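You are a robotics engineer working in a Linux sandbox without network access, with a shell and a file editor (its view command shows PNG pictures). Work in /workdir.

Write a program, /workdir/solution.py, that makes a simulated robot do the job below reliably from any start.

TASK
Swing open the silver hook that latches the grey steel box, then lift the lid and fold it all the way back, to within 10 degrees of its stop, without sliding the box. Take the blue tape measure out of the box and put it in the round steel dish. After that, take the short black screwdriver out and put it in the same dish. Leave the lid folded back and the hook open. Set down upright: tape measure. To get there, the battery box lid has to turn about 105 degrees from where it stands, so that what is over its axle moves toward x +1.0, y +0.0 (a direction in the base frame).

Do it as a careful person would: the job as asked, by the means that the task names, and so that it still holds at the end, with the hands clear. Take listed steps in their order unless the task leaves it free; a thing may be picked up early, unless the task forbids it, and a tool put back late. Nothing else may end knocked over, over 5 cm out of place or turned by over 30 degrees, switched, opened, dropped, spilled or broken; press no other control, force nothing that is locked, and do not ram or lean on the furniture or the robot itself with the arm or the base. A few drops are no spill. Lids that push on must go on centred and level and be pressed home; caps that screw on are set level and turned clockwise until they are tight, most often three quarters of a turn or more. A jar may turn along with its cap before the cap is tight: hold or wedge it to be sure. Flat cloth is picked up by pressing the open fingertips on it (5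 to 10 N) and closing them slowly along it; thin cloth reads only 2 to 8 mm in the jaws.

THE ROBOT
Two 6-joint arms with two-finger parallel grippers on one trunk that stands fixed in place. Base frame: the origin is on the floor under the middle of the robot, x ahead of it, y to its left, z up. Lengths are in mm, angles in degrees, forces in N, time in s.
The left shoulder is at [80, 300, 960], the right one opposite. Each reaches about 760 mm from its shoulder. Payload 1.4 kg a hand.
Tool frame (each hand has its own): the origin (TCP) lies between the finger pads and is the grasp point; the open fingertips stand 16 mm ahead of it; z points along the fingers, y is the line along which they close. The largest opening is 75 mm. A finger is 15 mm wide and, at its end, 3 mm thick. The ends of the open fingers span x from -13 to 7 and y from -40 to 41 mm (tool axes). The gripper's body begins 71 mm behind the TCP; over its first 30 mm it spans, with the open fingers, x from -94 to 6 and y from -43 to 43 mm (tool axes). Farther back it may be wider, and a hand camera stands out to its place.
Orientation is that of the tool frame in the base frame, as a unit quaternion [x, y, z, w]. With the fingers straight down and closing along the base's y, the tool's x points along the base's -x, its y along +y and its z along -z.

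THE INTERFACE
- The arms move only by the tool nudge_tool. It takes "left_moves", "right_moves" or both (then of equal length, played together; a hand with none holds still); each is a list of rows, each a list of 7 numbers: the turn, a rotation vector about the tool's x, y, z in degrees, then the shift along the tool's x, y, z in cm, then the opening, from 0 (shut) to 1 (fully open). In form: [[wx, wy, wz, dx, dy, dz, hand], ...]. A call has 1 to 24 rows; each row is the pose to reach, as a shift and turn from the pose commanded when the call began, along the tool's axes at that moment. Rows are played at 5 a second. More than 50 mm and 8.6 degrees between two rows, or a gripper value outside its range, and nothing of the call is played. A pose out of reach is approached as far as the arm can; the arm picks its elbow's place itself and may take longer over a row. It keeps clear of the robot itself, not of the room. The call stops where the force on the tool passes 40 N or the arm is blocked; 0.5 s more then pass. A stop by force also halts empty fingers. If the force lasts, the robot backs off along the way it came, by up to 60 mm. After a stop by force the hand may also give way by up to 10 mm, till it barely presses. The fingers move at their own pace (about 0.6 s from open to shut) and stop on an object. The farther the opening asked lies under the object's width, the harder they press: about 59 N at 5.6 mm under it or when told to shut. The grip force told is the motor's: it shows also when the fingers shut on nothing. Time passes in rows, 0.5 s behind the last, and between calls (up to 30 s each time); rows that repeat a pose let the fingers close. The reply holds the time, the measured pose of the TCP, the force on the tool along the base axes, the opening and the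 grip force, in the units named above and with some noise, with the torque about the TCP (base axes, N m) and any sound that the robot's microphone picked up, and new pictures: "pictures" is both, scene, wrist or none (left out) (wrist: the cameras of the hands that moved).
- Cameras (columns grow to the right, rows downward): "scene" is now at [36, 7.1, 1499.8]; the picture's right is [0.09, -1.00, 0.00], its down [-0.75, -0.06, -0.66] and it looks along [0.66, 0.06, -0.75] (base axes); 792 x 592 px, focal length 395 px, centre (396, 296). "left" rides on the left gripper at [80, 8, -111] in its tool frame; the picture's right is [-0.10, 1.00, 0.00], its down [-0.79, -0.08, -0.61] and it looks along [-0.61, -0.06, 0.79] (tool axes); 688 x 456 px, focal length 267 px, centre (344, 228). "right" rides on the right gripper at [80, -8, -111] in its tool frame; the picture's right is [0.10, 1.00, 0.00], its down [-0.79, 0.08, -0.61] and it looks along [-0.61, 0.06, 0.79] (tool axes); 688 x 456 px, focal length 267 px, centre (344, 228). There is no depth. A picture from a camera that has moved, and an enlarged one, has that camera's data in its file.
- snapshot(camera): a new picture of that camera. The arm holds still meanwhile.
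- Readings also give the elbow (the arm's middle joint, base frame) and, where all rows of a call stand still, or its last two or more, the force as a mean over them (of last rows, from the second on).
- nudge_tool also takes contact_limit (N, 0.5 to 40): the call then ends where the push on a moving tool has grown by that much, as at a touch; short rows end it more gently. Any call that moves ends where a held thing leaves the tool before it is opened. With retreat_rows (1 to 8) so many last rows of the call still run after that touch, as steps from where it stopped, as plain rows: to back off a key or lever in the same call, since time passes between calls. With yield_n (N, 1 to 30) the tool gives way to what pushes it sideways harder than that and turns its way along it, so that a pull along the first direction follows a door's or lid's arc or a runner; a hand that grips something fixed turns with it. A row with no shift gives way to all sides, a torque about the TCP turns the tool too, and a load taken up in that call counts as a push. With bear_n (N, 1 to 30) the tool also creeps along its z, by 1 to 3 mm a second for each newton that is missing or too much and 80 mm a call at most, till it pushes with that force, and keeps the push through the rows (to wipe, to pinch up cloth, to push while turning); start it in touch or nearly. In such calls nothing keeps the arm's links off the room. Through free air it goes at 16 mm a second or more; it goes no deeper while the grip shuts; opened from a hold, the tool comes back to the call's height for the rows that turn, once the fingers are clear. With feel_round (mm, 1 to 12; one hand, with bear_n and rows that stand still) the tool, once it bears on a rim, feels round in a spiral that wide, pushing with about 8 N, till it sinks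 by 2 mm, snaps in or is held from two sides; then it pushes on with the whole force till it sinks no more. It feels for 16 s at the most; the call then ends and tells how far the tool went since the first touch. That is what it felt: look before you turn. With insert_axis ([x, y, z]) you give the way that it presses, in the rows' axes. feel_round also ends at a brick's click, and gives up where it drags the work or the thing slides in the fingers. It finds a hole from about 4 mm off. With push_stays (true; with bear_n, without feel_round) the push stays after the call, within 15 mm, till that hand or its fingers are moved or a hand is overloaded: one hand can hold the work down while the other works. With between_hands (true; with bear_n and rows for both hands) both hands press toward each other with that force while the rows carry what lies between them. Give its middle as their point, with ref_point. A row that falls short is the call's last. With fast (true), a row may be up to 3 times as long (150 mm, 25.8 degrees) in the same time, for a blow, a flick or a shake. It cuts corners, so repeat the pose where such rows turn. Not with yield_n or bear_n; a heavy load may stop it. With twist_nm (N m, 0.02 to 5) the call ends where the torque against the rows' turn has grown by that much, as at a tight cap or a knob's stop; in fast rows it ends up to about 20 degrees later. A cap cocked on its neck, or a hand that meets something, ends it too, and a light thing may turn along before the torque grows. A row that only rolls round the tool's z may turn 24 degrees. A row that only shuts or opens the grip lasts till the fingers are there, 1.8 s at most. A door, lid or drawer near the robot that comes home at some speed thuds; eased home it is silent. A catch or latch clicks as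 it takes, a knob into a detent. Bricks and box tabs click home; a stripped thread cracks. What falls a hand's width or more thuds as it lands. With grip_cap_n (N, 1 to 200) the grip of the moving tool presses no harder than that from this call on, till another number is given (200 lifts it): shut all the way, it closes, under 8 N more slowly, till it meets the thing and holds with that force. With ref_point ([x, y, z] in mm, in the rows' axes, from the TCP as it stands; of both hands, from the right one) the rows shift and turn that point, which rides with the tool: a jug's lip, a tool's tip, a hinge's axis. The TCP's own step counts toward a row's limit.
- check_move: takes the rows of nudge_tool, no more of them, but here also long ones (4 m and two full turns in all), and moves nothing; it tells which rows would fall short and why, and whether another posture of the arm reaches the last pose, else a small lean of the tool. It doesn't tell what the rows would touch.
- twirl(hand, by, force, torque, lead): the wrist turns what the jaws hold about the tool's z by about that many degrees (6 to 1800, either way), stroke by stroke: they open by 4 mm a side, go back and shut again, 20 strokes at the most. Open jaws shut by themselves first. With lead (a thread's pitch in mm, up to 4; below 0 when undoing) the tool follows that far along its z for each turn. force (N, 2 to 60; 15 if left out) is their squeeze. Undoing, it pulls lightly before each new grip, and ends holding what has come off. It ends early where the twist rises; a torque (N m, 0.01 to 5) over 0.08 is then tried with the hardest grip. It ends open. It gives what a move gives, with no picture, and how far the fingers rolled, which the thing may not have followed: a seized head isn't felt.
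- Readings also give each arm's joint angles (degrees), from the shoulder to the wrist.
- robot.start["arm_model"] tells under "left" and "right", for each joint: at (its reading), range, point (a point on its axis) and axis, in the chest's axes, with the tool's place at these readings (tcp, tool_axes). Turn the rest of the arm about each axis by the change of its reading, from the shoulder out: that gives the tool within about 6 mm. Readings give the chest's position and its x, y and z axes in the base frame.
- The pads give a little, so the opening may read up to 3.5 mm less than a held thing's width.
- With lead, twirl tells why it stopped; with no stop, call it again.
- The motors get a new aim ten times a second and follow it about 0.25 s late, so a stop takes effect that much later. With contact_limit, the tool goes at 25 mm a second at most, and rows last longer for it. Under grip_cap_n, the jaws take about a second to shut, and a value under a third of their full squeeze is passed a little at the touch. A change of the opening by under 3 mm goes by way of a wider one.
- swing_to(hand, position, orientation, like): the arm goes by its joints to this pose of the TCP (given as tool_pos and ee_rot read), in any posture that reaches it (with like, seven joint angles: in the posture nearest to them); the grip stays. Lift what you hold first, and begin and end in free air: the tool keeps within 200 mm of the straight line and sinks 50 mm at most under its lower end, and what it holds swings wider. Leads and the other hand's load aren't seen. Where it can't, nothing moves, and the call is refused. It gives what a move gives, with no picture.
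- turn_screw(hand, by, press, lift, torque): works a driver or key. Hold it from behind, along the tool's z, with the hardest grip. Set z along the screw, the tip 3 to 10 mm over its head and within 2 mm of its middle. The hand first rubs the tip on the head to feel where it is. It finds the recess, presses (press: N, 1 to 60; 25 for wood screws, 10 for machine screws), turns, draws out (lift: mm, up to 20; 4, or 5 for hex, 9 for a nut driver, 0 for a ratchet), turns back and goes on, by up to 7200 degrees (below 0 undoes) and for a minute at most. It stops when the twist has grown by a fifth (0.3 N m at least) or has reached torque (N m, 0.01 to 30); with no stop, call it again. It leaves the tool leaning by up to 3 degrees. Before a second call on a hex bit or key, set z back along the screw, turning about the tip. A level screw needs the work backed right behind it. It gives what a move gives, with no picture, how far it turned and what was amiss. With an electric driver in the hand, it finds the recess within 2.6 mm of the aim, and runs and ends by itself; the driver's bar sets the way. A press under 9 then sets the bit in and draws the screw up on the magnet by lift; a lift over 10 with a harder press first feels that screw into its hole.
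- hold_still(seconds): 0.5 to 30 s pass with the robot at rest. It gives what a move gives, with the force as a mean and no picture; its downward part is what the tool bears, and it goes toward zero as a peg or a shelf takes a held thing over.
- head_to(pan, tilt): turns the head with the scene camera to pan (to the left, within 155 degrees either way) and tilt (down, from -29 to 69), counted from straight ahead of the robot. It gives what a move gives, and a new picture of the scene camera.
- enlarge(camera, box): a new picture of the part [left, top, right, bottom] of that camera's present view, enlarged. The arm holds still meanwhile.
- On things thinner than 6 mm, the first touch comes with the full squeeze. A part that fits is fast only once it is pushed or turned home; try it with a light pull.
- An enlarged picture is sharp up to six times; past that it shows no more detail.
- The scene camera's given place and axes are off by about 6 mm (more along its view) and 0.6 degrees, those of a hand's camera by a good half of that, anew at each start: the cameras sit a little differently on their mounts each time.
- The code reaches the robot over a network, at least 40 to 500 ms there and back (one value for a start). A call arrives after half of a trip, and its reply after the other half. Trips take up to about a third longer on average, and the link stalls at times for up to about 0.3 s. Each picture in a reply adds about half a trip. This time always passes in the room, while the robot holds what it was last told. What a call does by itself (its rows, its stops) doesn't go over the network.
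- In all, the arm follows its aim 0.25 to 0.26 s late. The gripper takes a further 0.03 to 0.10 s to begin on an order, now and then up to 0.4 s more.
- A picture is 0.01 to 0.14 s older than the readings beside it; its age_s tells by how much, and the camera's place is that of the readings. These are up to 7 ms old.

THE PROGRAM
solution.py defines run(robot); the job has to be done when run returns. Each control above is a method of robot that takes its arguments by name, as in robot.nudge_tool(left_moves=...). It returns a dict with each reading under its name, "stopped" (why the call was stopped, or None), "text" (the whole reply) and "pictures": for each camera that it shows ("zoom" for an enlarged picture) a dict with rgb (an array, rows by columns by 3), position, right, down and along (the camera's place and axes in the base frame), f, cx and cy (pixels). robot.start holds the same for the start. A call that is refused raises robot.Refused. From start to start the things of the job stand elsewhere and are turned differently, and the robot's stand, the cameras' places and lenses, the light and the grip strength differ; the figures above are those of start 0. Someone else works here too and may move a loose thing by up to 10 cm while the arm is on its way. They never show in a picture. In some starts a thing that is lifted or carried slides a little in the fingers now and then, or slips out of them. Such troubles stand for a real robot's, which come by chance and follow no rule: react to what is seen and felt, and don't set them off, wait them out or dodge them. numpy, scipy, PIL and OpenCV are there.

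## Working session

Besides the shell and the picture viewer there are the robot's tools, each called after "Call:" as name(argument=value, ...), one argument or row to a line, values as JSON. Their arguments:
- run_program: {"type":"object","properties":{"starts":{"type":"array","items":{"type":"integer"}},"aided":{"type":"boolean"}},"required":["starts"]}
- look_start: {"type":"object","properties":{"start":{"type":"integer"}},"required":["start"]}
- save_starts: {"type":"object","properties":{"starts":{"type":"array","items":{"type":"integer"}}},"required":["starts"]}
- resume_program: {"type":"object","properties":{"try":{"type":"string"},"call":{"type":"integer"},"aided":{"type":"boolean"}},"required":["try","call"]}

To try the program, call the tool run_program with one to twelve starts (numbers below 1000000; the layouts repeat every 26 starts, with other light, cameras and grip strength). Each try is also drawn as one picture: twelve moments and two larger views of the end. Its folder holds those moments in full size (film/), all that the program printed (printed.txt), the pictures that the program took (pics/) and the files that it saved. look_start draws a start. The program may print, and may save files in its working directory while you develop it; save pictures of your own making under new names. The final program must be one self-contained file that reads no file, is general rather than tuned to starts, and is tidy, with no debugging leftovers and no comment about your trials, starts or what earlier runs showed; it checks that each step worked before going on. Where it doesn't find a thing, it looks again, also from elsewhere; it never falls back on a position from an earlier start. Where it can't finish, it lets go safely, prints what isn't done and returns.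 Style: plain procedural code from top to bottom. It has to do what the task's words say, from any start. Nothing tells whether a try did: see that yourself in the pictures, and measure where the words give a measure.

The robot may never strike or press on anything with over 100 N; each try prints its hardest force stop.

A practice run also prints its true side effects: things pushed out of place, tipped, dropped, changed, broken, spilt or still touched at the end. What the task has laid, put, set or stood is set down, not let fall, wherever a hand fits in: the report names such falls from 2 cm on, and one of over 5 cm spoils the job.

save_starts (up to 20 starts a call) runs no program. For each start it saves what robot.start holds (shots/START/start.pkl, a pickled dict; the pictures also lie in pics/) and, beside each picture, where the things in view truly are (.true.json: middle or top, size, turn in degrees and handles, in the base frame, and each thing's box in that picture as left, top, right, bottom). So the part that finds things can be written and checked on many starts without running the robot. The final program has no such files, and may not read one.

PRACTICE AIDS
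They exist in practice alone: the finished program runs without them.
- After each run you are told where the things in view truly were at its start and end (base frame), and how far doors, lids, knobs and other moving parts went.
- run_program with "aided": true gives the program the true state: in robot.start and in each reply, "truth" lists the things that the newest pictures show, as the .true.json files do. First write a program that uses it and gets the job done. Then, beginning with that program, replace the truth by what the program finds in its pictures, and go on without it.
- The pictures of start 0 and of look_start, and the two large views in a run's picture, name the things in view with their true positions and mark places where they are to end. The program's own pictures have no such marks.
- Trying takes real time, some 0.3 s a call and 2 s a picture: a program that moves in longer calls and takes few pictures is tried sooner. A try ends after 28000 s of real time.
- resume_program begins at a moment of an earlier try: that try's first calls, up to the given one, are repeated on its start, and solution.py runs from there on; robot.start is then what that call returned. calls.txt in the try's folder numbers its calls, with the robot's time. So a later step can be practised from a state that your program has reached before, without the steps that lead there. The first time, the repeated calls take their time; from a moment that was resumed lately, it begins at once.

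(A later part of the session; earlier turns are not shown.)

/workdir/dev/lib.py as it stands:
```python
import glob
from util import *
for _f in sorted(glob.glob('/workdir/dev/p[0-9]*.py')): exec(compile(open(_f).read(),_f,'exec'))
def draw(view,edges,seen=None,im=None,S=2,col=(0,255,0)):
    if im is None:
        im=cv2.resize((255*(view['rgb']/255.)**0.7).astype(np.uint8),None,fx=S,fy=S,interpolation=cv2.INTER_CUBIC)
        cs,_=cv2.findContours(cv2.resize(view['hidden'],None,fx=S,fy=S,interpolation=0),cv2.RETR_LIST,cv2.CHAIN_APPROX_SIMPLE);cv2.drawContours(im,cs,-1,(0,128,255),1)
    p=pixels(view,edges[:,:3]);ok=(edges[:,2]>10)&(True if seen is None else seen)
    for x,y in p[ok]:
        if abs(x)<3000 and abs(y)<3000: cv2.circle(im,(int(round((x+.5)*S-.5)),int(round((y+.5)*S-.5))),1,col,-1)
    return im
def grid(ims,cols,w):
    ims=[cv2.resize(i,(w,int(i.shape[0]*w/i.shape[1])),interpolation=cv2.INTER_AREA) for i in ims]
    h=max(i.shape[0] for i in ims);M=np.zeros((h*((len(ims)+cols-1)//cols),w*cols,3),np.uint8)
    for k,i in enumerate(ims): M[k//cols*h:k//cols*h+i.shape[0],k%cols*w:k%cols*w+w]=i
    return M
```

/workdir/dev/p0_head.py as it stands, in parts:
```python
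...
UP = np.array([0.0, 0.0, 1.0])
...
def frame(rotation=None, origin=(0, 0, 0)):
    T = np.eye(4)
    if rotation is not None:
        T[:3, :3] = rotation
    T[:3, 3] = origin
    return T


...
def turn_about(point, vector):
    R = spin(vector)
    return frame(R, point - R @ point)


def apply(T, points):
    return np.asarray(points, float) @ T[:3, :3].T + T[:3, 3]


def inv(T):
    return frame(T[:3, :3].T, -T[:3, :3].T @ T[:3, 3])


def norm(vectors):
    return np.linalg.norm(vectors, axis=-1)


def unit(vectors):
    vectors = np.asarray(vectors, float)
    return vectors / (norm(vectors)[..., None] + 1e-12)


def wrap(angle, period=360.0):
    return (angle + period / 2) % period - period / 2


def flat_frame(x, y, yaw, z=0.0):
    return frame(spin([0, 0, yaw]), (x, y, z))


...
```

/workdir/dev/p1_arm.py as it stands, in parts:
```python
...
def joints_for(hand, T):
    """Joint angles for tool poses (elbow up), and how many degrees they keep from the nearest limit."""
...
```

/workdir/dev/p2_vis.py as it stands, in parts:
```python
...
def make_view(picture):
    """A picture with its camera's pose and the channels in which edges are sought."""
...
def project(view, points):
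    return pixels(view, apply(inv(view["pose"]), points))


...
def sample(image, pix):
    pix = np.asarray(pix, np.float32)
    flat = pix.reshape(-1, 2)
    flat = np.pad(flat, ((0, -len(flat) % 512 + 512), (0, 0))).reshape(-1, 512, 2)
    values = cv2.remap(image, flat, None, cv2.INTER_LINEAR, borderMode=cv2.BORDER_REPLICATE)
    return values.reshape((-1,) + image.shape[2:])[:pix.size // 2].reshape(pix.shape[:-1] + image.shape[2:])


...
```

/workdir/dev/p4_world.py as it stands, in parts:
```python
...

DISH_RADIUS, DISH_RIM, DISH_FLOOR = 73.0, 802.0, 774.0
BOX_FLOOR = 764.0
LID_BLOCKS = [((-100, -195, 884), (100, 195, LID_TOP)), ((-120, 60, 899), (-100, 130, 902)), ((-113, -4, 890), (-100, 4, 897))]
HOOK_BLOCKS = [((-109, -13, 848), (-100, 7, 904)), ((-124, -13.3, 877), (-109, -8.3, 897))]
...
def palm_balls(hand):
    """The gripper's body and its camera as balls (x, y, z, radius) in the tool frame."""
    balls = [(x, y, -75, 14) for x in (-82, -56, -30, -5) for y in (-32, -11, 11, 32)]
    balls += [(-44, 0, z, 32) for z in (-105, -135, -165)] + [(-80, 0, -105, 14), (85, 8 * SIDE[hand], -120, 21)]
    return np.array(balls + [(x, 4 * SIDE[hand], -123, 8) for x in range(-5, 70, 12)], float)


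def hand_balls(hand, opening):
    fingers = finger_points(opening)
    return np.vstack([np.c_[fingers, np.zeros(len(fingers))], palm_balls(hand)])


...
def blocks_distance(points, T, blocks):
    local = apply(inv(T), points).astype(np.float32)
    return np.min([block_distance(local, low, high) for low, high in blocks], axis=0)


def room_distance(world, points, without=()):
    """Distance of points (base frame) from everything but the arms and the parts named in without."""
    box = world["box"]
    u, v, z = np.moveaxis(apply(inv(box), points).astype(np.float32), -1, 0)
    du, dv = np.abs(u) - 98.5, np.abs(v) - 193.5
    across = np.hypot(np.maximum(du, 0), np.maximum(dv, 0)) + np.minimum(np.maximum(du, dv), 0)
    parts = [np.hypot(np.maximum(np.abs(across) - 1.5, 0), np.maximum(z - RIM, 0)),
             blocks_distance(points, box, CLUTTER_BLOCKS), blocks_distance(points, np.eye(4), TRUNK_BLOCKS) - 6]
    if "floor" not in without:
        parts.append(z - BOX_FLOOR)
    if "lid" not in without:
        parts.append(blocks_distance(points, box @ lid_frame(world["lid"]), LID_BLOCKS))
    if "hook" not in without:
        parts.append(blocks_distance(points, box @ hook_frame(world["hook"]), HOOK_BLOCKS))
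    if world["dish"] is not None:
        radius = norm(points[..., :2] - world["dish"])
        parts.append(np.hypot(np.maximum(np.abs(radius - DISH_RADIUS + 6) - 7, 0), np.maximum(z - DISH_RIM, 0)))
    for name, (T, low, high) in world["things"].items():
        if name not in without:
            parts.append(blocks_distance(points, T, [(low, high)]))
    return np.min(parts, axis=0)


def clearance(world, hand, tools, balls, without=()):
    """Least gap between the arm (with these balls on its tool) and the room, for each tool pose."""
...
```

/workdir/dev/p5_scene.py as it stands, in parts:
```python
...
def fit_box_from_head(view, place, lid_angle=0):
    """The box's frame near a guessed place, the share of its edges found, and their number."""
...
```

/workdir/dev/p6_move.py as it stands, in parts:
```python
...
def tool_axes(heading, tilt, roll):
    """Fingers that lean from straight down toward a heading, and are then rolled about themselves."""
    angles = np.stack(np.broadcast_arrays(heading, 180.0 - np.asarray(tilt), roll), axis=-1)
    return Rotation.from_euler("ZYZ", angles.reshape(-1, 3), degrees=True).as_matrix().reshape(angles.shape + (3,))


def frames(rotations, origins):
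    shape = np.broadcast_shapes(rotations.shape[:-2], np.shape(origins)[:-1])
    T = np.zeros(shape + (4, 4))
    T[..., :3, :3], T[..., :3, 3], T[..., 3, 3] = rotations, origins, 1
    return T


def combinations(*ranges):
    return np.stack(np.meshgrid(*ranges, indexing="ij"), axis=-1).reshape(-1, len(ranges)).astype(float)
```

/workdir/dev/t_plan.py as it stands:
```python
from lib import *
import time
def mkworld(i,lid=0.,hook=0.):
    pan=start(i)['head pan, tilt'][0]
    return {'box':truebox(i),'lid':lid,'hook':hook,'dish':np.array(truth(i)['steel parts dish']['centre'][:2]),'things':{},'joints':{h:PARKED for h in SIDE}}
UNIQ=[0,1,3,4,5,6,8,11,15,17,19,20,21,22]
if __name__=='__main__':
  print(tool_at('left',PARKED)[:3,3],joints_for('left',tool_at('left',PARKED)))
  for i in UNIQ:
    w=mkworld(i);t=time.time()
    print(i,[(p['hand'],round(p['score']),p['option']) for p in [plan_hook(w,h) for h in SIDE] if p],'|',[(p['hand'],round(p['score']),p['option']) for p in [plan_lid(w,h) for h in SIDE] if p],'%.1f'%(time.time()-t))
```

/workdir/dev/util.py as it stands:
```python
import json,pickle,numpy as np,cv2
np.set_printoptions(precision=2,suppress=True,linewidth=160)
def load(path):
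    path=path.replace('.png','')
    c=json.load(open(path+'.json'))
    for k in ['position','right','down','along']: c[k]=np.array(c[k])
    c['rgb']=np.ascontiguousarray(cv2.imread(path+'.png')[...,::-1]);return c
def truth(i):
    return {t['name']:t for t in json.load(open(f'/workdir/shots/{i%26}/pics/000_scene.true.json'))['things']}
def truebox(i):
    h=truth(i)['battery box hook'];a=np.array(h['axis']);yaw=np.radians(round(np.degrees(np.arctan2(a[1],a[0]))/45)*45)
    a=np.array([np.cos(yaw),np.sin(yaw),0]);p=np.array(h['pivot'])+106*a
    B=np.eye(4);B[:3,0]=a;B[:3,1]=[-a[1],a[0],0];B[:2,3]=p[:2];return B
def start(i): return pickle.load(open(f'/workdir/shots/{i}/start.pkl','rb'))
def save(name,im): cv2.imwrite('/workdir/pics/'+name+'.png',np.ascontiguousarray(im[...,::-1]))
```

View /workdir/pics/m1.png

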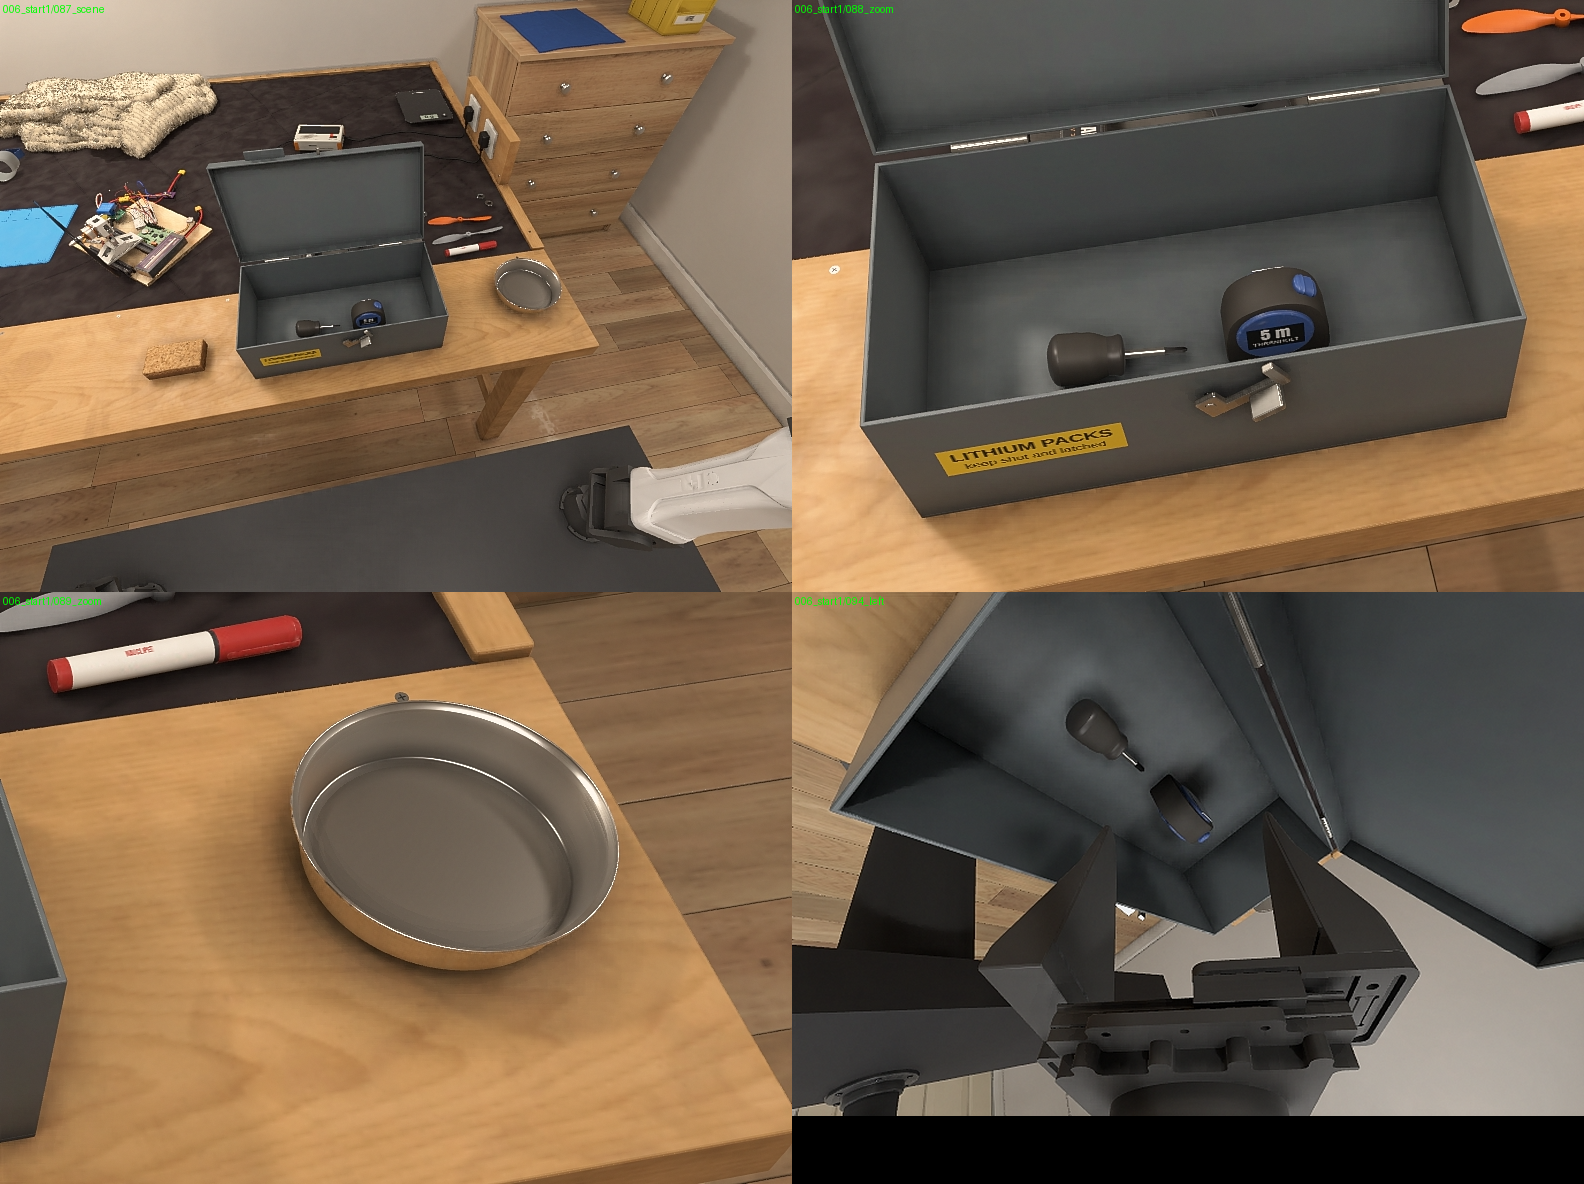

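```bash
cd /workdir/dev; cat > /tmp/a.py <<'E'
from lib import *
d=pickle.load(open('../runs/006_start1/dev.pkl','rb'))
for v in d['views'][-1:]:
    for t in v[-1]:
        if any(k in t['name'] for k in ('tape','screw','dish','box')): print(t)
print()
for i in range(26):
    T=truth(i);B=truebox(i)
    s=''
    for n,t in T.items():
        if 'tape m' in n or 'screwdriver' in n or 'dish' in n:
            c=t.get('centre',t.get('middle'))
            s+=' | %s %s %s'%(n[:10],np.round(apply(inv(B),c)),round(wrap(t.get('yaw',0)-np.degrees(np.arctan2(B[1,0],B[0,0])))))
    print(i,s)
E
python3 /tmp/a.py 2>&1 | head -60 || true; PYTHONPATH=. python3 /tmp/a.py; ls ../runs/006_start1; head -c 1500 ../runs/006_start1/pics/094_left.true.json
```

```text
Traceback (most recent call last):
  File "/tmp/a.py", line 1, in <module>
    from lib import *
ModuleNotFoundError: No module named 'lib'
calls.txt
dev.pkl
film
film.png
log.txt
pics
printed.txt
solution.pyTraceback (most recent call last):
  File "/tmp/a.py", line 1, in <module>
    from lib import *
  File "/workdir/dev/lib.py", line 2, in <module>
    from util import *
  File "/workdir/dev/util.py", line 1, in <module>
    import json,pickle,numpy as np,cv2
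ModuleNotFoundError: No module named 'cv2'
head: cannot open '../runs/006_start1/pics/094_left.true.json' for reading: No such file or directory
```

```bash
cd /workdir/dev; python3 - <<'E'
from lib import *
a=load('../runs/006_start1/pics/088_zoom')['rgb'][240:420,230:560]
b=load('../runs/006_start1/pics/094_left')['rgb'][90:270,200:530]
c=load('../runs/006_start1/pics/096_left')['rgb']
g=lambda x,s:cv2.resize((255*(x/255.)**0.6).astype(np.uint8),None,fx=s,fy=s,interpolation=cv2.INTER_CUBIC)
save('m1',grid([g(a,3),g(b,3),g(c,1.5)],2,900))
E
```

```text
(no output)
```

View /workdir/pics/m1.png

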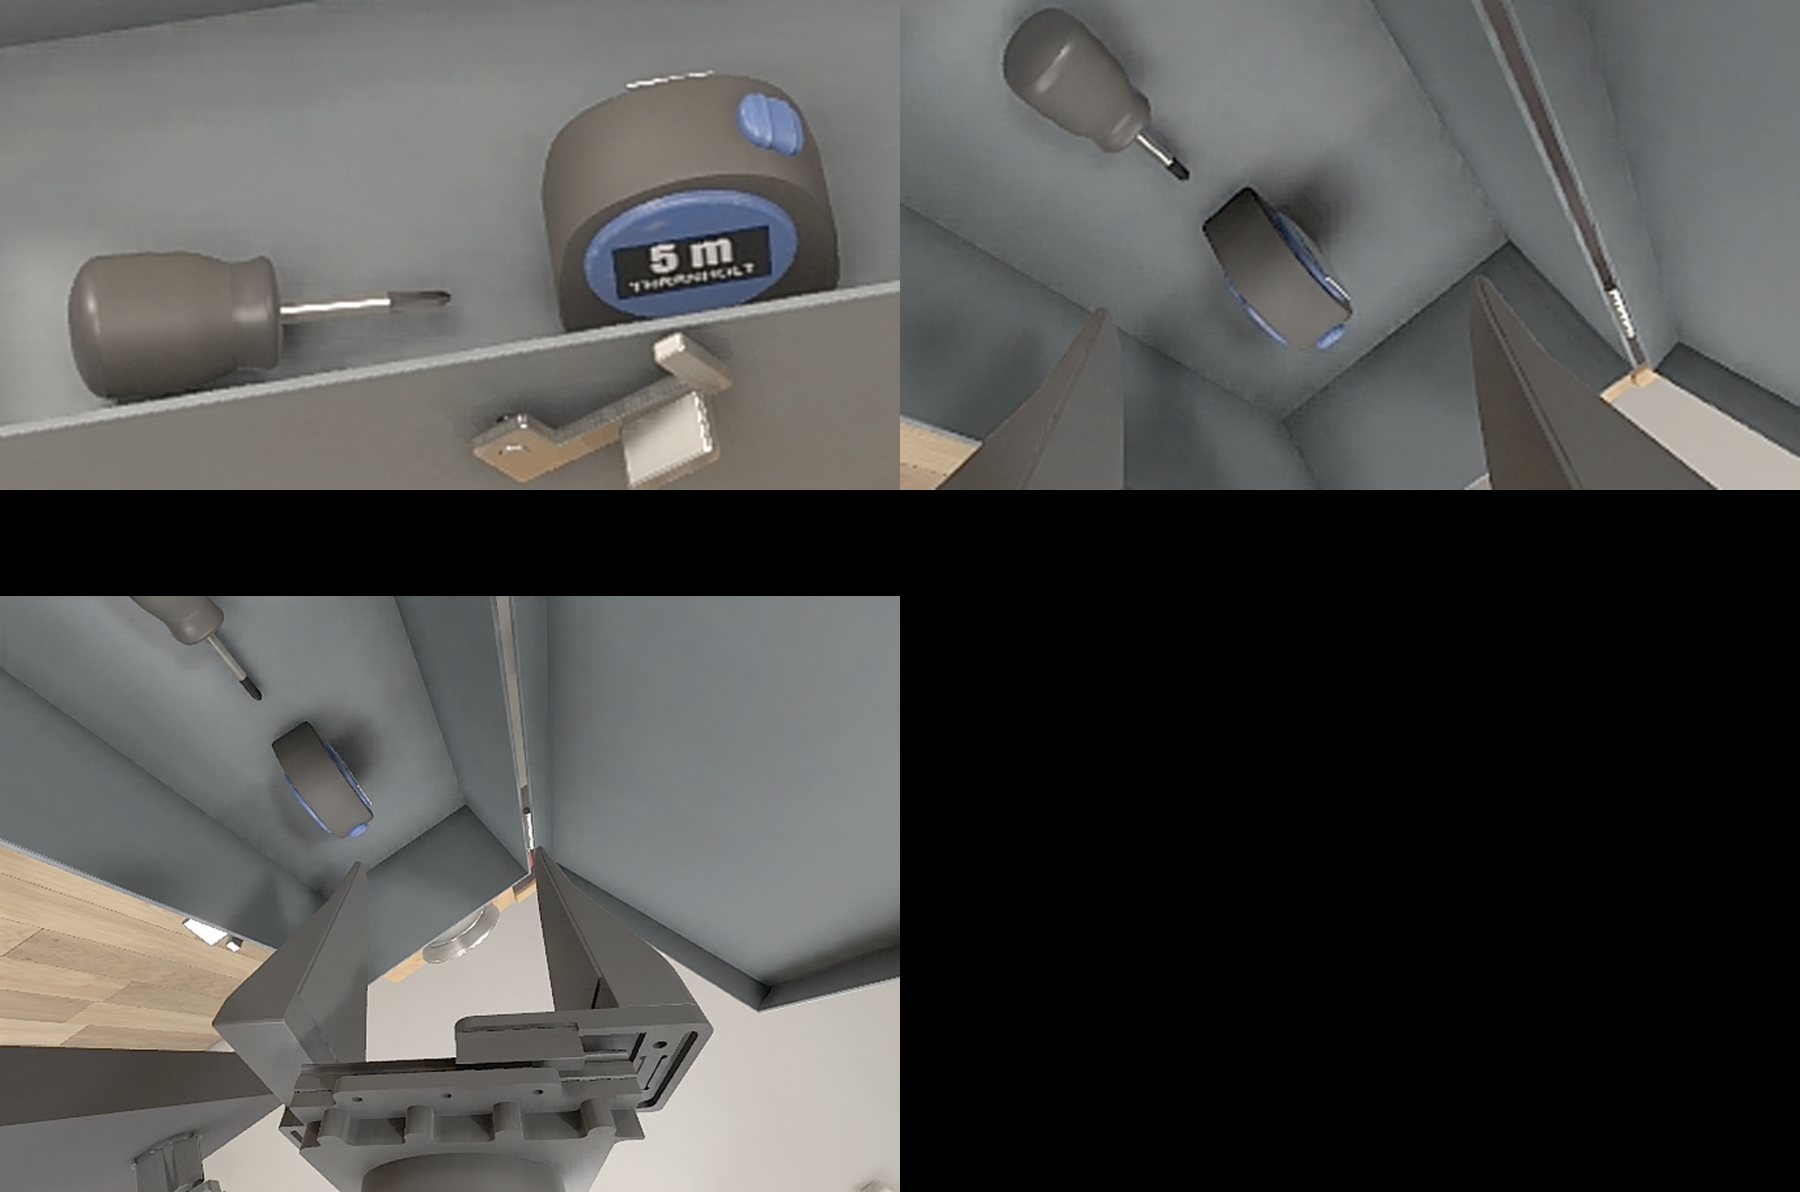

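```bash
cd /workdir/dev; python3 - <<'E'
from lib import *
d=pickle.load(open('../runs/006_start1/dev.pkl','rb'))
for v in d['views'][-5:-4]:
    for t in v[-1]:
        if any(k in t['name'] for k in ('tape','screw','dish','box')): print(t)
print()
for i in range(26):
    T=truth(i);B=truebox(i)
    s=''
    for n,t in T.items():
        if 'tape m' in n or 'screwdriver' in n or 'dish' in n:
            c=t.get('centre',t.get('middle'))
            s+=' | %s %s %s'%(n[:10],np.round(apply(inv(B),c)),round(wrap(t.get('yaw',0)-np.degrees(np.arctan2(B[1,0],B[0,0])))))
    print(i,s)
E
tail -30 ../runs/006_start1/printed.txt | cut -c1-300
```

```text
{'name': 'battery box hook', 'centre': [401.0, -25.0, 861.0], 'handles': [[393.0, -33.0, 862.0]], 'moves': 'turns', 'axis': [1.0, 0.0, 0.0], 'pivot': [405.0, 0.0, 855.0], 'now': 60.3, 'shut_open': [0.0, 70.0]}
{'name': 'battery box lid', 'centre': [658.0, 1.0, 980.0], 'handles': [[683.0, 95.0, 1085.0]], 'moves': 'turns', 'axis': [0.0, 1.0, 0.0], 'pivot': [612.0, 0.0, 884.0], 'now': 105.0, 'shut_open': [0.0, 105.0]}
{'name': 'tape measure', 'centre': [499.0, -50.0, 797.0], 'size': [72.0, 32.0, 67.0], 'yaw': -90.0, 'tilt': 1, 'foot_top_z': [764.0, 831.0]}
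{'name': 'dish', 'top': [514.0, -420.0, 774.0], 'size': [94.0, 94.0], 'yaw': -12.0}
{'name': 'stubby screwdriver', 'centre': [500.0, 60.0, 780.0], 'size': [95.0, 36.0, 33.0], 'yaw': -90.0, 'tilt': 0, 'foot_top_z': [764.0, 797.0], 'handles': [[500.0, 86.0, 780.0]]}
{'name': 'steel parts dish', 'centre': [514.0, -420.0, 781.0], 'size': [150.0, 146.0, 42.0], 'yaw': -12.0, 'tilt': 0, 'foot_top_z': [760.0, 802.0]}

left [  0.  70.  90. -15.  95.] 15.219644565664694
angle [1. 4.] [1.1]
angle [ 7. 10.] [6.0]
angle [13. 16.] [11.4]
angle [19. 22.] [16.2]
angle [25. 28.] [22.8]
angle [31. 34.] [28.6]
angle [37. 40.] [35.7]
angle [43. 46.] [42.6]
angle [49. 52.] [49.2]
angle [55. 58.] [55.5]
angle [61. 64.] [61.7]
angle [67. 70.] [68.1]
angle [73. 76.] [74.8]
angle [79. 82.] [80.5]
angle [85. 88.] [105.0]
angle [91. 94.] [105.0]
angle [ 97. 100.] [105.0]Traceback (most recent call last):
  File "<stdin>", line 13, in <module>
  File "/workdir/dev/p0_head.py", line 52, in apply
    return np.asarray(points, float) @ T[:3, :3].T + T[:3, 3]
           ~~~~~~~~~~~~~~~~~~~~~~~~~~^~~~~~~~~~~~~
ValueError: matmul: Input operand 0 does not have enough dimensions (has 0, gufunc core with signature (n?,k),(k,m?)->(n?,m?) requires 1)
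```

```bash
cd /workdir/dev; python3 - <<'E'
from lib import *
import glob
for i in range(26):
    B=truebox(i)
    T={}
    for f in glob.glob(f'../shots/{i}/pics/*.true.json'):
        for t in json.load(open(f))['things']: T[t['name']]=t
    s=''
    for n,t in T.items():
        if n in('tape measure','stubby screwdriver','steel parts dish'):
            c=t.get('centre')
            s+=' | %s %s %s'%(n[:10],np.round(apply(inv(B),c)),round(wrap(t.get('yaw',0)-np.degrees(np.arctan2(B[1,0],B[0,0])))))
    print(i,np.round(B[:2,3]),round(np.degrees(np.arctan2(B[1,0],B[0,0]))),s, np.round(T['steel parts dish']['centre'][:2]) if 'steel parts dish' in T else '')
E
```

```text
0 [560. 250.] 0  | steel part [ -59. -328.  781.] 39 [501. -78.]
1 [510.   0.] 0  | steel part [   4. -420.  781.] -12 [ 514. -420.]
2 [560. 250.] 0  | steel part [ -89. -392.  781.] -88 [ 471. -142.]
3 [610.   0.] 0  | steel part [ -19. -447.  781.] -160 [ 591. -447.]
4 [573.  -7.] -45  | tape measu [-11. -50. 797.] -90 | steel part [  26. -346.  781.] 78 [ 346. -270.]
5 [ 510. -200.] 0  | steel part [ -78. -365.  781.] 170 [ 432. -565.]
6 [432.   7.] 45  | tape measu [-11. -49. 797.] -90 | steel part [ -82. -361.  781.] -152 [ 629. -306.]
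7 [573.  -7.] -45  | tape measu [-11. -50. 797.] -90 | steel part [ -33. -405.  781.] 75 [ 263. -270.]
8 [502.  78.] 45  | steel part [ -76. -361.  781.] 174 [ 704. -231.]
9 [560. 250.] 0  | steel part [  32. -352.  781.] 27 [ 592. -102.]
10 [573.  -7.] -45  | tape measu [-11. -50. 797.] -90 | steel part [  36. -312.  781.] -168 [ 378. -253.]
11 [502. -78.] -45  | steel part [  -4. -361.  781.] -68 [ 244. -330.]
12 [573.  -7.] -45  | tape measu [-11. -50. 797.] -90 | steel part [ -12. -361.  781.] 146 [ 309. -254.]
13 [510.   0.] 0  | steel part [ -67. -365.  781.] 55 [ 443. -365.]
14 [502.  78.] 45  | steel part [ -86. -375.  781.] -101 [ 706. -248.]
15 [573. -78.] -45  | steel part [ -18. -378.  781.] 4 [ 293. -332.]
16 [573.  -7.] -45  | tape measu [-11. -50. 797.] -90 | steel part [  15. -421.  781.] -52 [ 286. -315.]
17 [610. 100.] 0  | steel part [   9. -404.  781.] -3 [ 619. -304.]
18 [560. 250.] 0  | steel part [  28. -389.  781.] -145 [ 588. -139.]
19 [ 560. -150.] 0  | steel part [ -46. -368.  781.] -150 [ 514. -518.]
20 [ 190. -700.] 180  | steel part [ -68. -401.  781.] 112 [ 258. -299.]
21 [502. 220.] 45  | steel part [ -31. -373.  781.] 5 [744. -66.]
22 [ 502. -149.] -45  | steel part [ -29. -308.  781.] 16 [ 264. -346.]
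23 [560. 250.] 0  | steel part [  -4. -364.  781.] -23 [ 556. -114.]
24 [573.  -7.] -45  | tape measu [-11. -50. 797.] -90 | steel part [ -24. -426.  781.] 139 [ 255. -291.]
25 [ 190. -700.] 180  | steel part [ -54. -355.  781.] -28 [ 244. -345.]
```

```bash
cd /workdir/dev; python3 - <<'E'
from lib import *
d=pickle.load(open('../runs/006_start1/dev.pkl','rb'))
for v in d['views']: print(v[0],v[1][:3,3],end='; ')
V=d['views']
B=truebox(1);print(B[:2,3], V[-1][2]['box'][:2,3])
v=make_view(load('../runs/006_start1/pics/089_zoom'));v['pose']=V[-3][1];print(v['f'])
ims=[]
for z in (802,774,764):
    s=np.arange(-100,100,0.25);x,y=np.meshgrid(514-s,-420-s,indexing='ij')
    im=sample(v['rgb'],project(v,np.stack([x,y,0*x+z],-1))).astype(np.uint8).copy()
    for r in (47,60,67,75): cv2.circle(im,(400,400),r*4,(0,255,0),1)
    ims.append(im)
save('m1',grid(ims,3,560))
E
```

```text
7 [  32.5  -14.7 1496.4]; 8 [  30.6   -0.8 1492.2]; 9 [  30.6   -0.8 1492.2]; 13 [214.62  40.77 917.63]; 17 [224.83  71.09 860.46]; 27 [212.67  41.03 916.37]; 30 [193.34 152.65 940.42]; 34 [253.51 176.96 941.54]; 76 [  29.65  -15.5  1489.22]; 77 [  29.65  -15.5  1489.22]; 78 [  29.65  -15.5  1489.22]; 82 [ 554.25  198.11 1054.1 ]; 84 [ 518.79  110.64 1039.28]; [510.   0.] [504.98  -5.3 ]
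1885.2
```

View /workdir/pics/m1.png

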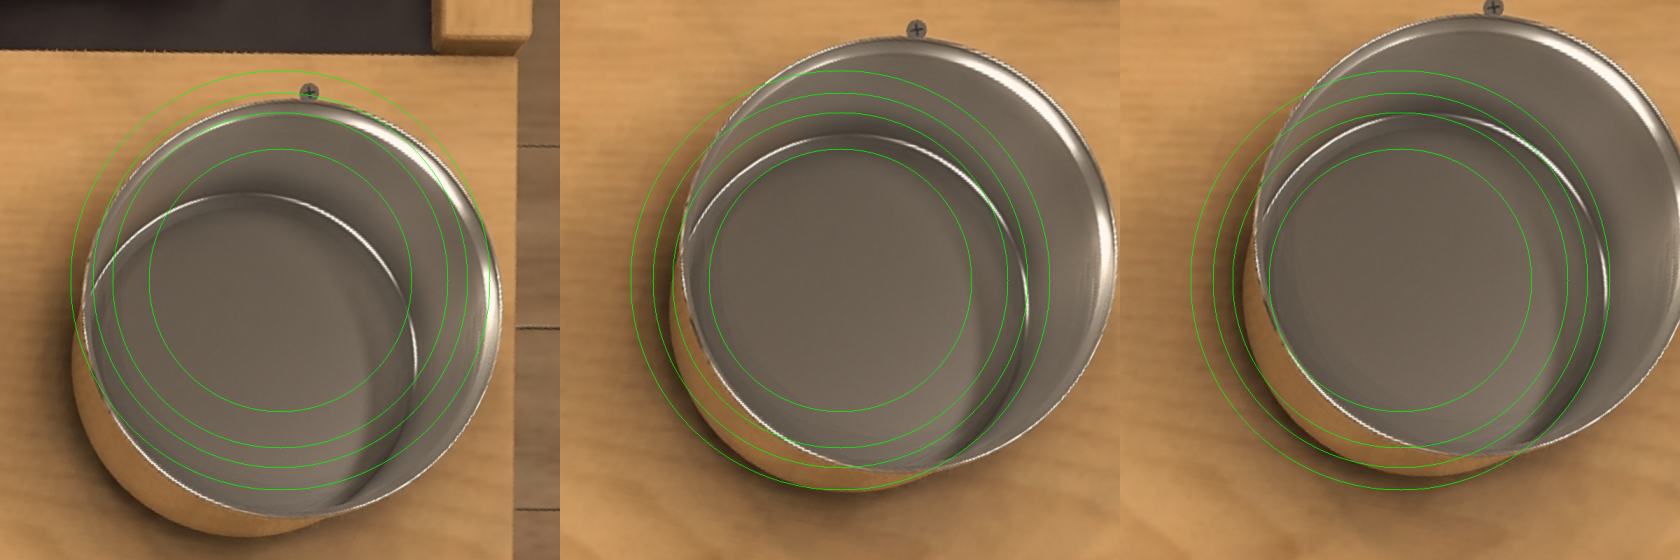

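```bash
cd /workdir/dev; python3 - <<'E'
from lib import *
d=pickle.load(open('../runs/006_start1/dev.pkl','rb'))
V=d['views']
B=V[-1][2]['box']
v=make_view(load('../runs/006_start1/pics/088_zoom'));v['pose']=V[-3][1]
place,cam,sh,n=fit_box_from_head(v,np.r_[B[:2,3],0.],105);print(place,sh,n)
B=flat_frame(*place);v['pose']=cam
ims=[]
def G(im): return (255*(im/255.)**0.55).astype(np.uint8).copy()
def ticks(im):
    for k in range(0,961,80): cv2.line(im,(k,0),(k,960),(0,255,0) if k==480 else (0,130,0),1);cv2.line(im,(0,k),(960,k),(0,255,0) if k==480 else (0,130,0),1)
    return im
s=np.arange(-60,60,0.125);a,b=np.meshgrid(s,s,indexing='ij')
ims.append(ticks(G(sample(v['rgb'],project(v,apply(B,np.stack([0*a-11-14,-50-b,797-a],-1)))))))
ims.append(ticks(G(sample(v['rgb'],project(v,apply(B,np.stack([-10-a,60-b,780.5+0*a],-1)))))))
save('m1',grid(ims,2,800))
E
```

```text
[508.45  -4.69  -0.65] 1.0 145
```

View /workdir/pics/m1.png

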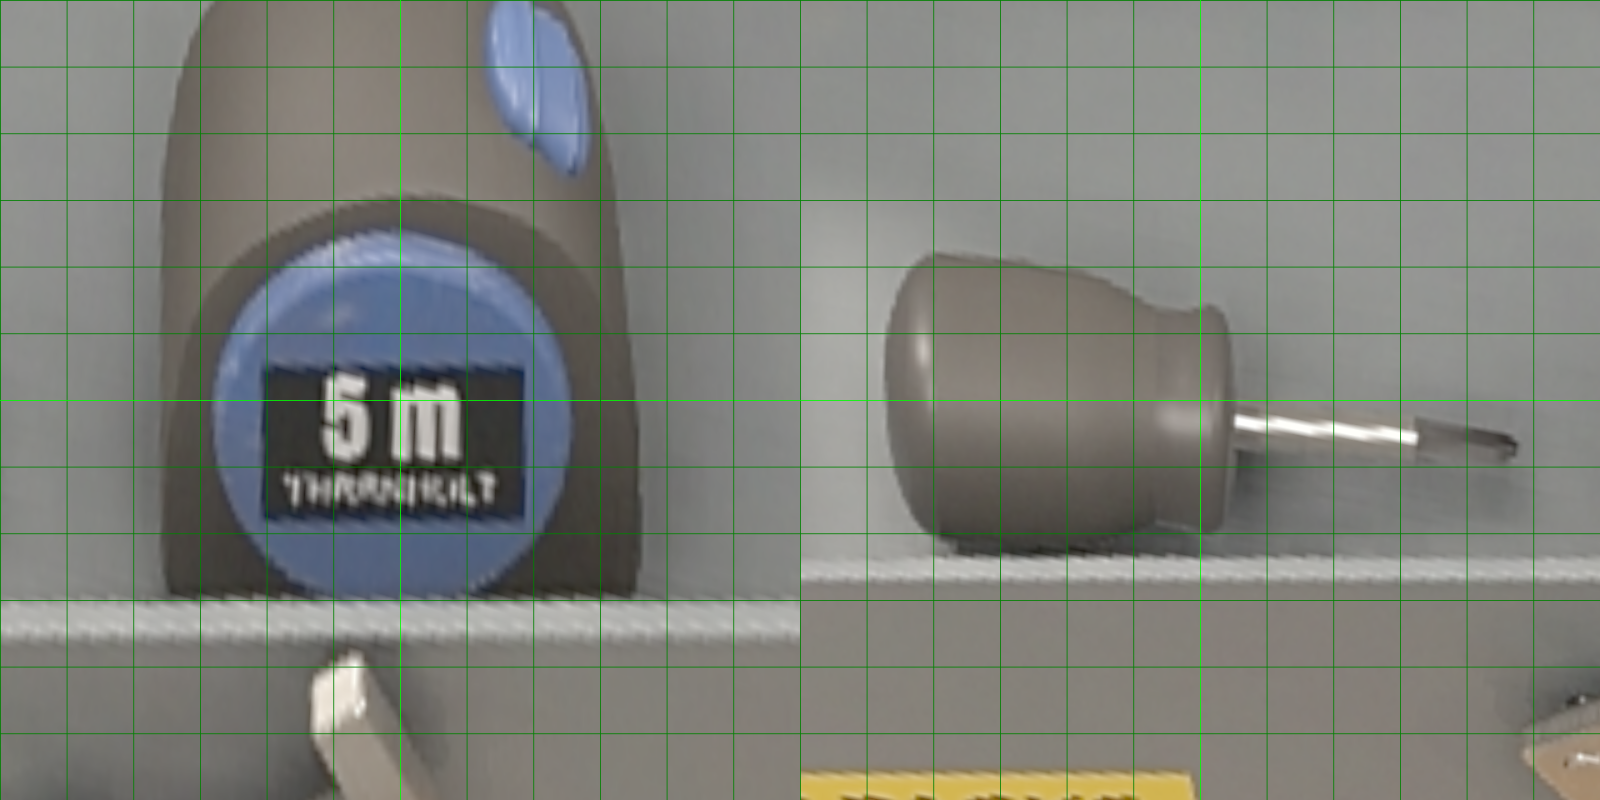

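```bash
cd /workdir/dev
python3 - <<'E'
s=open('p4_world.py').read()
s=s.replace('''    for name, (T, low, high) in world["things"].items():
        if name not in without:
            parts.append(blocks_distance(points, T, [(low, high)]))''','''    for name, T in world["things"].items():
        if name not in without:
            parts.append(blocks_distance(points, T, THING_BLOCKS[name]))''')
s=s.replace('''DISH_RADIUS, DISH_RIM, DISH_FLOOR = 73.0, 802.0, 774.0
BOX_FLOOR = 764.0
''','''DISH_RADIUS, DISH_RIM, DISH_FLOOR = 75.0, 802.0, 774.0
BOX_FLOOR = 764.0
# A thing's frame lies under its middle as it should stand or lie, with x along its length.
TAPE, DRIVER = "tape measure", "screwdriver"
THING_BLOCKS = {TAPE: [((-36, -16, 0), (36, 16, 48)), ((-26, -16, 48), (26, 16, 66))],
                DRIVER: [((-47, -17, 0), (5, 17, 33)), ((5, -3, 13), (47, 3, 19))]}
''')
s=s.replace('''        parts.append(np.hypot(np.maximum(np.abs(radius - DISH_RADIUS + 6) - 7, 0), np.maximum(z - DISH_RIM, 0)))''',
'''        wall = np.maximum(radius - DISH_RADIUS, 62 + 0.25 * (np.minimum(z, DISH_RIM) - DISH_FLOOR) - radius)
        parts.append(np.hypot(np.maximum(wall, 0), np.maximum(z - DISH_RIM, 0)) + np.minimum(np.maximum(wall, z - DISH_RIM), 0))''')
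open('p4_world.py','w').write(s)
E
git init -q . 2>/dev/null; mv p8_task.py p80_box.py
cat > p86_plan.py <<'E'


# ---------------------------------------------------------------- planning grips and set-downs

TAPE_PROFILE = [(-34, 0), (34, 0), (35.5, 2), (35.5, 15)] + [(34 * np.cos(a), 31 + 34 * np.sin(a)) for a in np.radians(range(0, 181, 15))] + [(-35.5, 15), (-35.5, 2)]
DRIVER_AXIS = 16.5
THING_BALLS = {TAPE: np.array([(x, y, z, 0) for x, z in TAPE_PROFILE for y in (-14, 14)]),
               DRIVER: np.array([(x, 0, DRIVER_AXIS, r) for x, r in ((-32, 16.5), (-22, 16.3), (-9, 14), (2, 10), (20, 3), (32, 3), (45, 2.5))])}
GRIP_POINT = {TAPE: np.array([0.0, 0.0, 34.0]), DRIVER: np.array([-26.0, 0.0, DRIVER_AXIS])}
GRIP_WIDTH = 32.0
PAD = np.array([-4.0, 0.0, 3.0])
APPROACH_OPENING, RELEASE_OPENING = 58.0, 42.0
NEAR, HOVER = 40.0, 95.0


def moved_balls(T, balls):
    return np.c_[apply(T, balls[:, :3]), balls[:, 3]]


def lowest(poses, balls):
    """Height of the lowest point of some balls, for each pose."""
    return (poses[:, 2, :3] @ balls[:, :3].T - balls[:, 3]).min(axis=1) + poses[:, 2, 3]


def backed_off(tools, distance):
    """Poses from which the tool comes down between or onto something: up, and a little back along the fingers."""
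    y, z = tools[..., :3, 1], tools[..., :3, 2]
    return frames(tools[..., :3, :3], tools[..., :3, 3] + distance * unit(UP - y * y[..., 2:] - 0.4 * z))


def reach_score(hand, tools):
    """How easily the arm reaches poses and the way to them (0 at best, -inf where it does not)."""
    room = np.min([joints_for(hand, backed_off(tools, distance))[1] for distance in (0, HOVER)], axis=0)
    return np.where(room > 3, 0.6 * (np.minimum(room, 15) - 15), -np.inf)


def gap_score(gap, least):
    return np.where(gap > least, -np.maximum(18 - gap, 0) ** 2 / 12, -np.inf)


def best_of(bounds, rate):
    """Index and value of the greatest bounds + rate(indices). No rating is above 0, so few are needed."""
    order = np.argsort(-bounds)[:min(2400, np.isfinite(bounds).sum())]
    best, value = None, -np.inf
    for first in range(0, len(order), 60):
        batch = order[first:first + 60]
        if bounds[batch[0]] < value + 1:
            break
        values = bounds[batch] + rate(batch)
        if values.max() > value:
            best, value = batch[np.argmax(values)], values.max()
    return best, value


def grips_on(world, hand, name):
    """The best grip on a thing for each lean of the fingers along it.

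    A grip may be somewhat askew: the fingers square the thing as they close.
    """
    pose, point = world["things"][name], GRIP_POINT[name]
    skews = combinations(range(-24, 25, 6), range(-30, 31, 10))
    skewed = Rotation.from_euler("xz", skews, degrees=True).as_matrix()
    fingers = hand_balls(hand, APPROACH_OPENING)
    tips = fingers[fingers[:, 2] > -35]
    grips = []
    for flip, lean in combinations((0, 180), range(-70, 71, 10)):
        square = tool_axes(flip, lean, 0.0)
        axes = pose[:3, :3] @ skewed @ square
        tools = frames(axes, apply(pose, point) - axes @ PAD)
        short = np.maximum(pose[2, 3] + 3 - lowest(tools, tips), 0) / np.maximum(-axes[:, 2, 2], 0.1)
        tools[:, :3, 3] -= axes[:, :, 2] * short[:, None]
        bounds = reach_score(hand, tools) - (skews ** 2) @ (0.02, 0.008) - np.where(short < 9, 0.1 * short ** 2, np.inf) - abs(lean) / 25

        def rate(batch):
            gaps = [clearance(world, hand, backed_off(tools[batch], distance), fingers, (name, "floor")) for distance in (0, NEAR, HOVER)]
            return gap_score(np.min(gaps + [lowest(tools[batch], palm_balls(hand)) - BOX_FLOOR], axis=0), 5)

        best, score = best_of(bounds, rate)
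        if best is not None:
            held = inv(frame(square, point - square @ (PAD + (0, 0, short[best]))))
            grips.append({"hand": hand, "tool": tools[best], "held": held, "score": score, "option": np.r_[flip, lean, skews[best]]})
    return sorted(grips, key=lambda grip: -grip["score"])


def spots_in_dish(world, name):
    """Poses at which a thing can rest in the dish, and how good each is."""
    if name == TAPE:
        options = combinations(range(0, 360, 15), (0,), (-29, 29))
    else:
        options = combinations(range(0, 360, 10), (-12, -6, 0, 6), range(-36, 37, 6))
    axes = Rotation.from_euler("z", options[:, :1], degrees=True).as_matrix()
    spots = frames(axes, np.r_[world["dish"], DISH_FLOOR] + (axes[:, :, :2] @ options[:, 1:, None])[..., 0])
    if name == TAPE:
        return spots, 0.08 * (spots[:, :2, 3] - world["dish"]) @ unit(world["dish"])
    balls = THING_BALLS[name]
    points = np.einsum("nij,kj->nki", axes, balls[:, :3]) + spots[:, None, :3, 3]
    to_wall = (66 - norm(points[..., :2] - world["dish"]) - balls[:, 3]).min(axis=1)
    to_tape = (blocks_distance(points, world["things"][TAPE], THING_BLOCKS[TAPE]) - balls[:, 3]).min(axis=1)
    scores = np.where(to_wall > 2, -np.maximum(9 - to_wall, 0) ** 2 / 10, -np.inf) + gap_score(to_tape - 8, 0)
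    keep = np.argsort(-scores)[:70]
    return spots[keep], scores[keep]


def set_down_for(world, hand, name, held, spots, spot_scores):
    """The best way to set a held thing down on one of some spots, or None."""
    point, balls = GRIP_POINT[name], moved_balls(held, THING_BALLS[name])
    skews = combinations((0,), (0,)) if name == TAPE else combinations(range(-40, 41, 10), range(-30, 31, 10))
    skewed = np.array([turn_about(point, (0, pitch, 0)) @ turn_about(point, (roll, 0, 0)) for roll, pitch in skews])
    tools = (spots[:, None] @ skewed @ inv(held)).reshape(-1, 4, 4)
    floor = np.repeat(spots[:, 2, 3], len(skews))
    fingers = hand_balls(hand, RELEASE_OPENING)
    on_thing, on_fingers = floor - lowest(tools, balls), floor + 1 - lowest(tools, fingers[fingers[:, 2] > -35])
    rise = np.maximum(on_thing, on_fingers)
    tools[:, 2, 3] += rise
    bounds = reach_score(hand, tools) + (spot_scores[:, None] - (skews ** 2) @ (0.005, 0.008)).ravel() - np.where(rise < 10, 0.1 * rise ** 2, np.inf)

    def rate(batch):
        gaps = [clearance(world, hand, backed_off(tools[batch], distance), fingers, (name, "floor")) for distance in (0, NEAR)]
        return gap_score(np.min(gaps + [lowest(tools[batch], palm_balls(hand)) - BOX_FLOOR], axis=0), 4)

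    best, score = best_of(bounds, rate)
    if best is None:
        return None
    return {"tool": tools[best], "spot": spots[best // len(skews)], "score": score, "option": skews[best % len(skews)]}


def plan_transfer(world, name, spots, spot_scores):
    """The best grip on a thing, by either hand, with which it can be set down on one of the spots."""
    best = None
    for grip in sorted(grips_on(world, "left", name) + grips_on(world, "right", name), key=lambda grip: -grip["score"]):
        if best and grip["score"] < best["score"]:
            break
        place = set_down_for(world, grip["hand"], name, grip["held"], spots, spot_scores)
        if place and (best is None or grip["score"] + place["score"] > best["score"]):
            best = dict(grip, score=grip["score"] + place["score"], place=place)
    return best
E
cat > t_carry.py <<'E'
from t_plan import *
import sys
def world_of(i):
    w=mkworld(i,105.,70.);B=w['box']
    w['things']={TAPE:B@flat_frame(-11,-50,-90,764),DRIVER:B@flat_frame(-10,60,-90,764)}
    return w
def show(p): return None if p is None else '%s g%.0f%s p%.0f%s tilt %.0f'%(p['hand'][0],p['score']-p['place']['score'],p['option'].astype(int).tolist(),p['place']['score'],p['place']['option'].astype(int).tolist(),np.degrees(np.arccos(-p['place']['tool'][2,2])))
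if __name__=='__main__':
  for i in map(int,sys.argv[1:]) if sys.argv[1:] else range(26):
    w=world_of(i);t=time.time()
    p=plan_transfer(w,TAPE,*spots_in_dish(w,TAPE))
    w['things'][TAPE]=p['place']['spot'] if p else flat_frame(*(w['dish']+(0,29)),0,774)
    t1=time.time()
    q=plan_transfer(w,DRIVER,*spots_in_dish(w,DRIVER))
    print(i,show(p),'|',show(q),'  %.0f %.0f'%(t1-t,time.time()-t1),flush=True)
E
python3 t_carry.py
```

```text
0 l g-2[0, 30, 6, 0] p-1[0, 0] tilt 30 | l g-3[180, 30, 0, -10] p-20[-20, 0] tilt 36   1 3
1 r g-1[180, 10, 6, 0] p-1[0, 0] tilt 10 | r g-4[180, 40, 0, 0] p-19[20, -10] tilt 35   1 5
2 l g-2[0, 40, 6, 0] p-0[0, 0] tilt 40 | l g-3[180, 30, 0, -10] p-19[-20, 0] tilt 36   1 2
3 r g-9[0, -10, 12, 0] p-11[0, 0] tilt 10 | None   1 1
4 r g-16[180, 20, 0, -30] p0[0, 0] tilt 20 | r g-10[180, 50, 0, 0] p-20[20, -20] tilt 34   1 1
5 r g-0[0, 10, 0, 0] p-0[0, 0] tilt 10 | r g-1[180, 10, 0, 0] p-20[10, 10] tilt 22   1 7
6 r g-1[0, 30, 0, 0] p-0[0, 0] tilt 30 | r g-2[180, 20, 0, 0] p-21[20, 10] tilt 36   2 4
7 r g-16[180, 20, 0, -30] p0[0, 0] tilt 20 | None   1 2
8 r g-8[0, 40, 12, 0] p-4[0, 0] tilt 40 | r g-20[180, 50, 0, -20] p-30[10, 0] tilt 51   2 2
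9 l g-11[0, 50, 0, 20] p-2[0, 0] tilt 50 | None   1 2
10 r g-16[180, 20, 0, -30] p0[0, 0] tilt 20 | r g-10[180, 50, 0, 0] p-20[20, -10] tilt 43   1 2
11 r g-0[180, 10, 0, 0] p0[0, 0] tilt 10 | None   2 6
12 r g-16[180, 20, 0, -30] p0[0, 0] tilt 20 | r g-10[180, 50, 0, 0] p-23[20, -20] tilt 34   1 2
13 r g-1[180, 10, 6, 0] p0[0, 0] tilt 10 | r g-4[180, 40, 0, 0] p-19[20, -10] tilt 35   2 9
14 r g-8[0, 40, 12, 0] p-4[0, 0] tilt 40 | r g-20[180, 50, 0, -20] p-28[10, 0] tilt 51   2 2
15 r g-1[180, 10, 6, 0] p0[0, 0] tilt 10 | r g-4[180, 40, 0, 0] p-25[10, -20] tilt 22   1 2
16 r g-16[180, 20, 0, -30] p0[0, 0] tilt 20 | r g-10[180, 50, 0, 0] p-33[20, -30] tilt 25   1 2
17 None | None   1 1
18 l g-11[0, 50, 0, 20] p-4[0, 0] tilt 50 | None   1 1
19 r g-2[0, 20, 6, 10] p0[0, 0] tilt 20 | r g-4[180, 40, 0, 0] p-19[20, -10] tilt 35   1 6
20 r g0[180, 0, 0, 0] p0[0, 0] tilt 0 | r g-4[180, 40, 0, 0] p-25[10, -30] tilt 13   1 6
21 None | None   1 1
22 r g0[180, 0, 0, 0] p0[0, 0] tilt nan | r g-4[180, 40, 0, 0] p-27[10, -30] tilt 13   1 5
23 l g-2[0, 40, 6, 0] p-2[0, 0] tilt 40 | l g-11[180, 50, 0, -10] p-38[-30, -10] tilt 47   1 2
24 r g-16[180, 20, 0, -30] p0[0, 0] tilt 20 | None   1 1
25 r g0[180, 0, 0, 0] p0[0, 0] tilt nan | None   1 6/workdir/dev/t_carry.py:7: RuntimeWarning: invalid value encountered in arccos
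  def show(p): return None if p is None else '%s g%.0f%s p%.0f%s tilt %.0f'%(p['hand'][0],p['score']-p['place']['score'],p['option'].astype(int).tolist(),p['place']['score'],p['place']['option'].astype(int).tolist(),np.degrees(np.arccos(-p['place']['tool'][2,2])))
```

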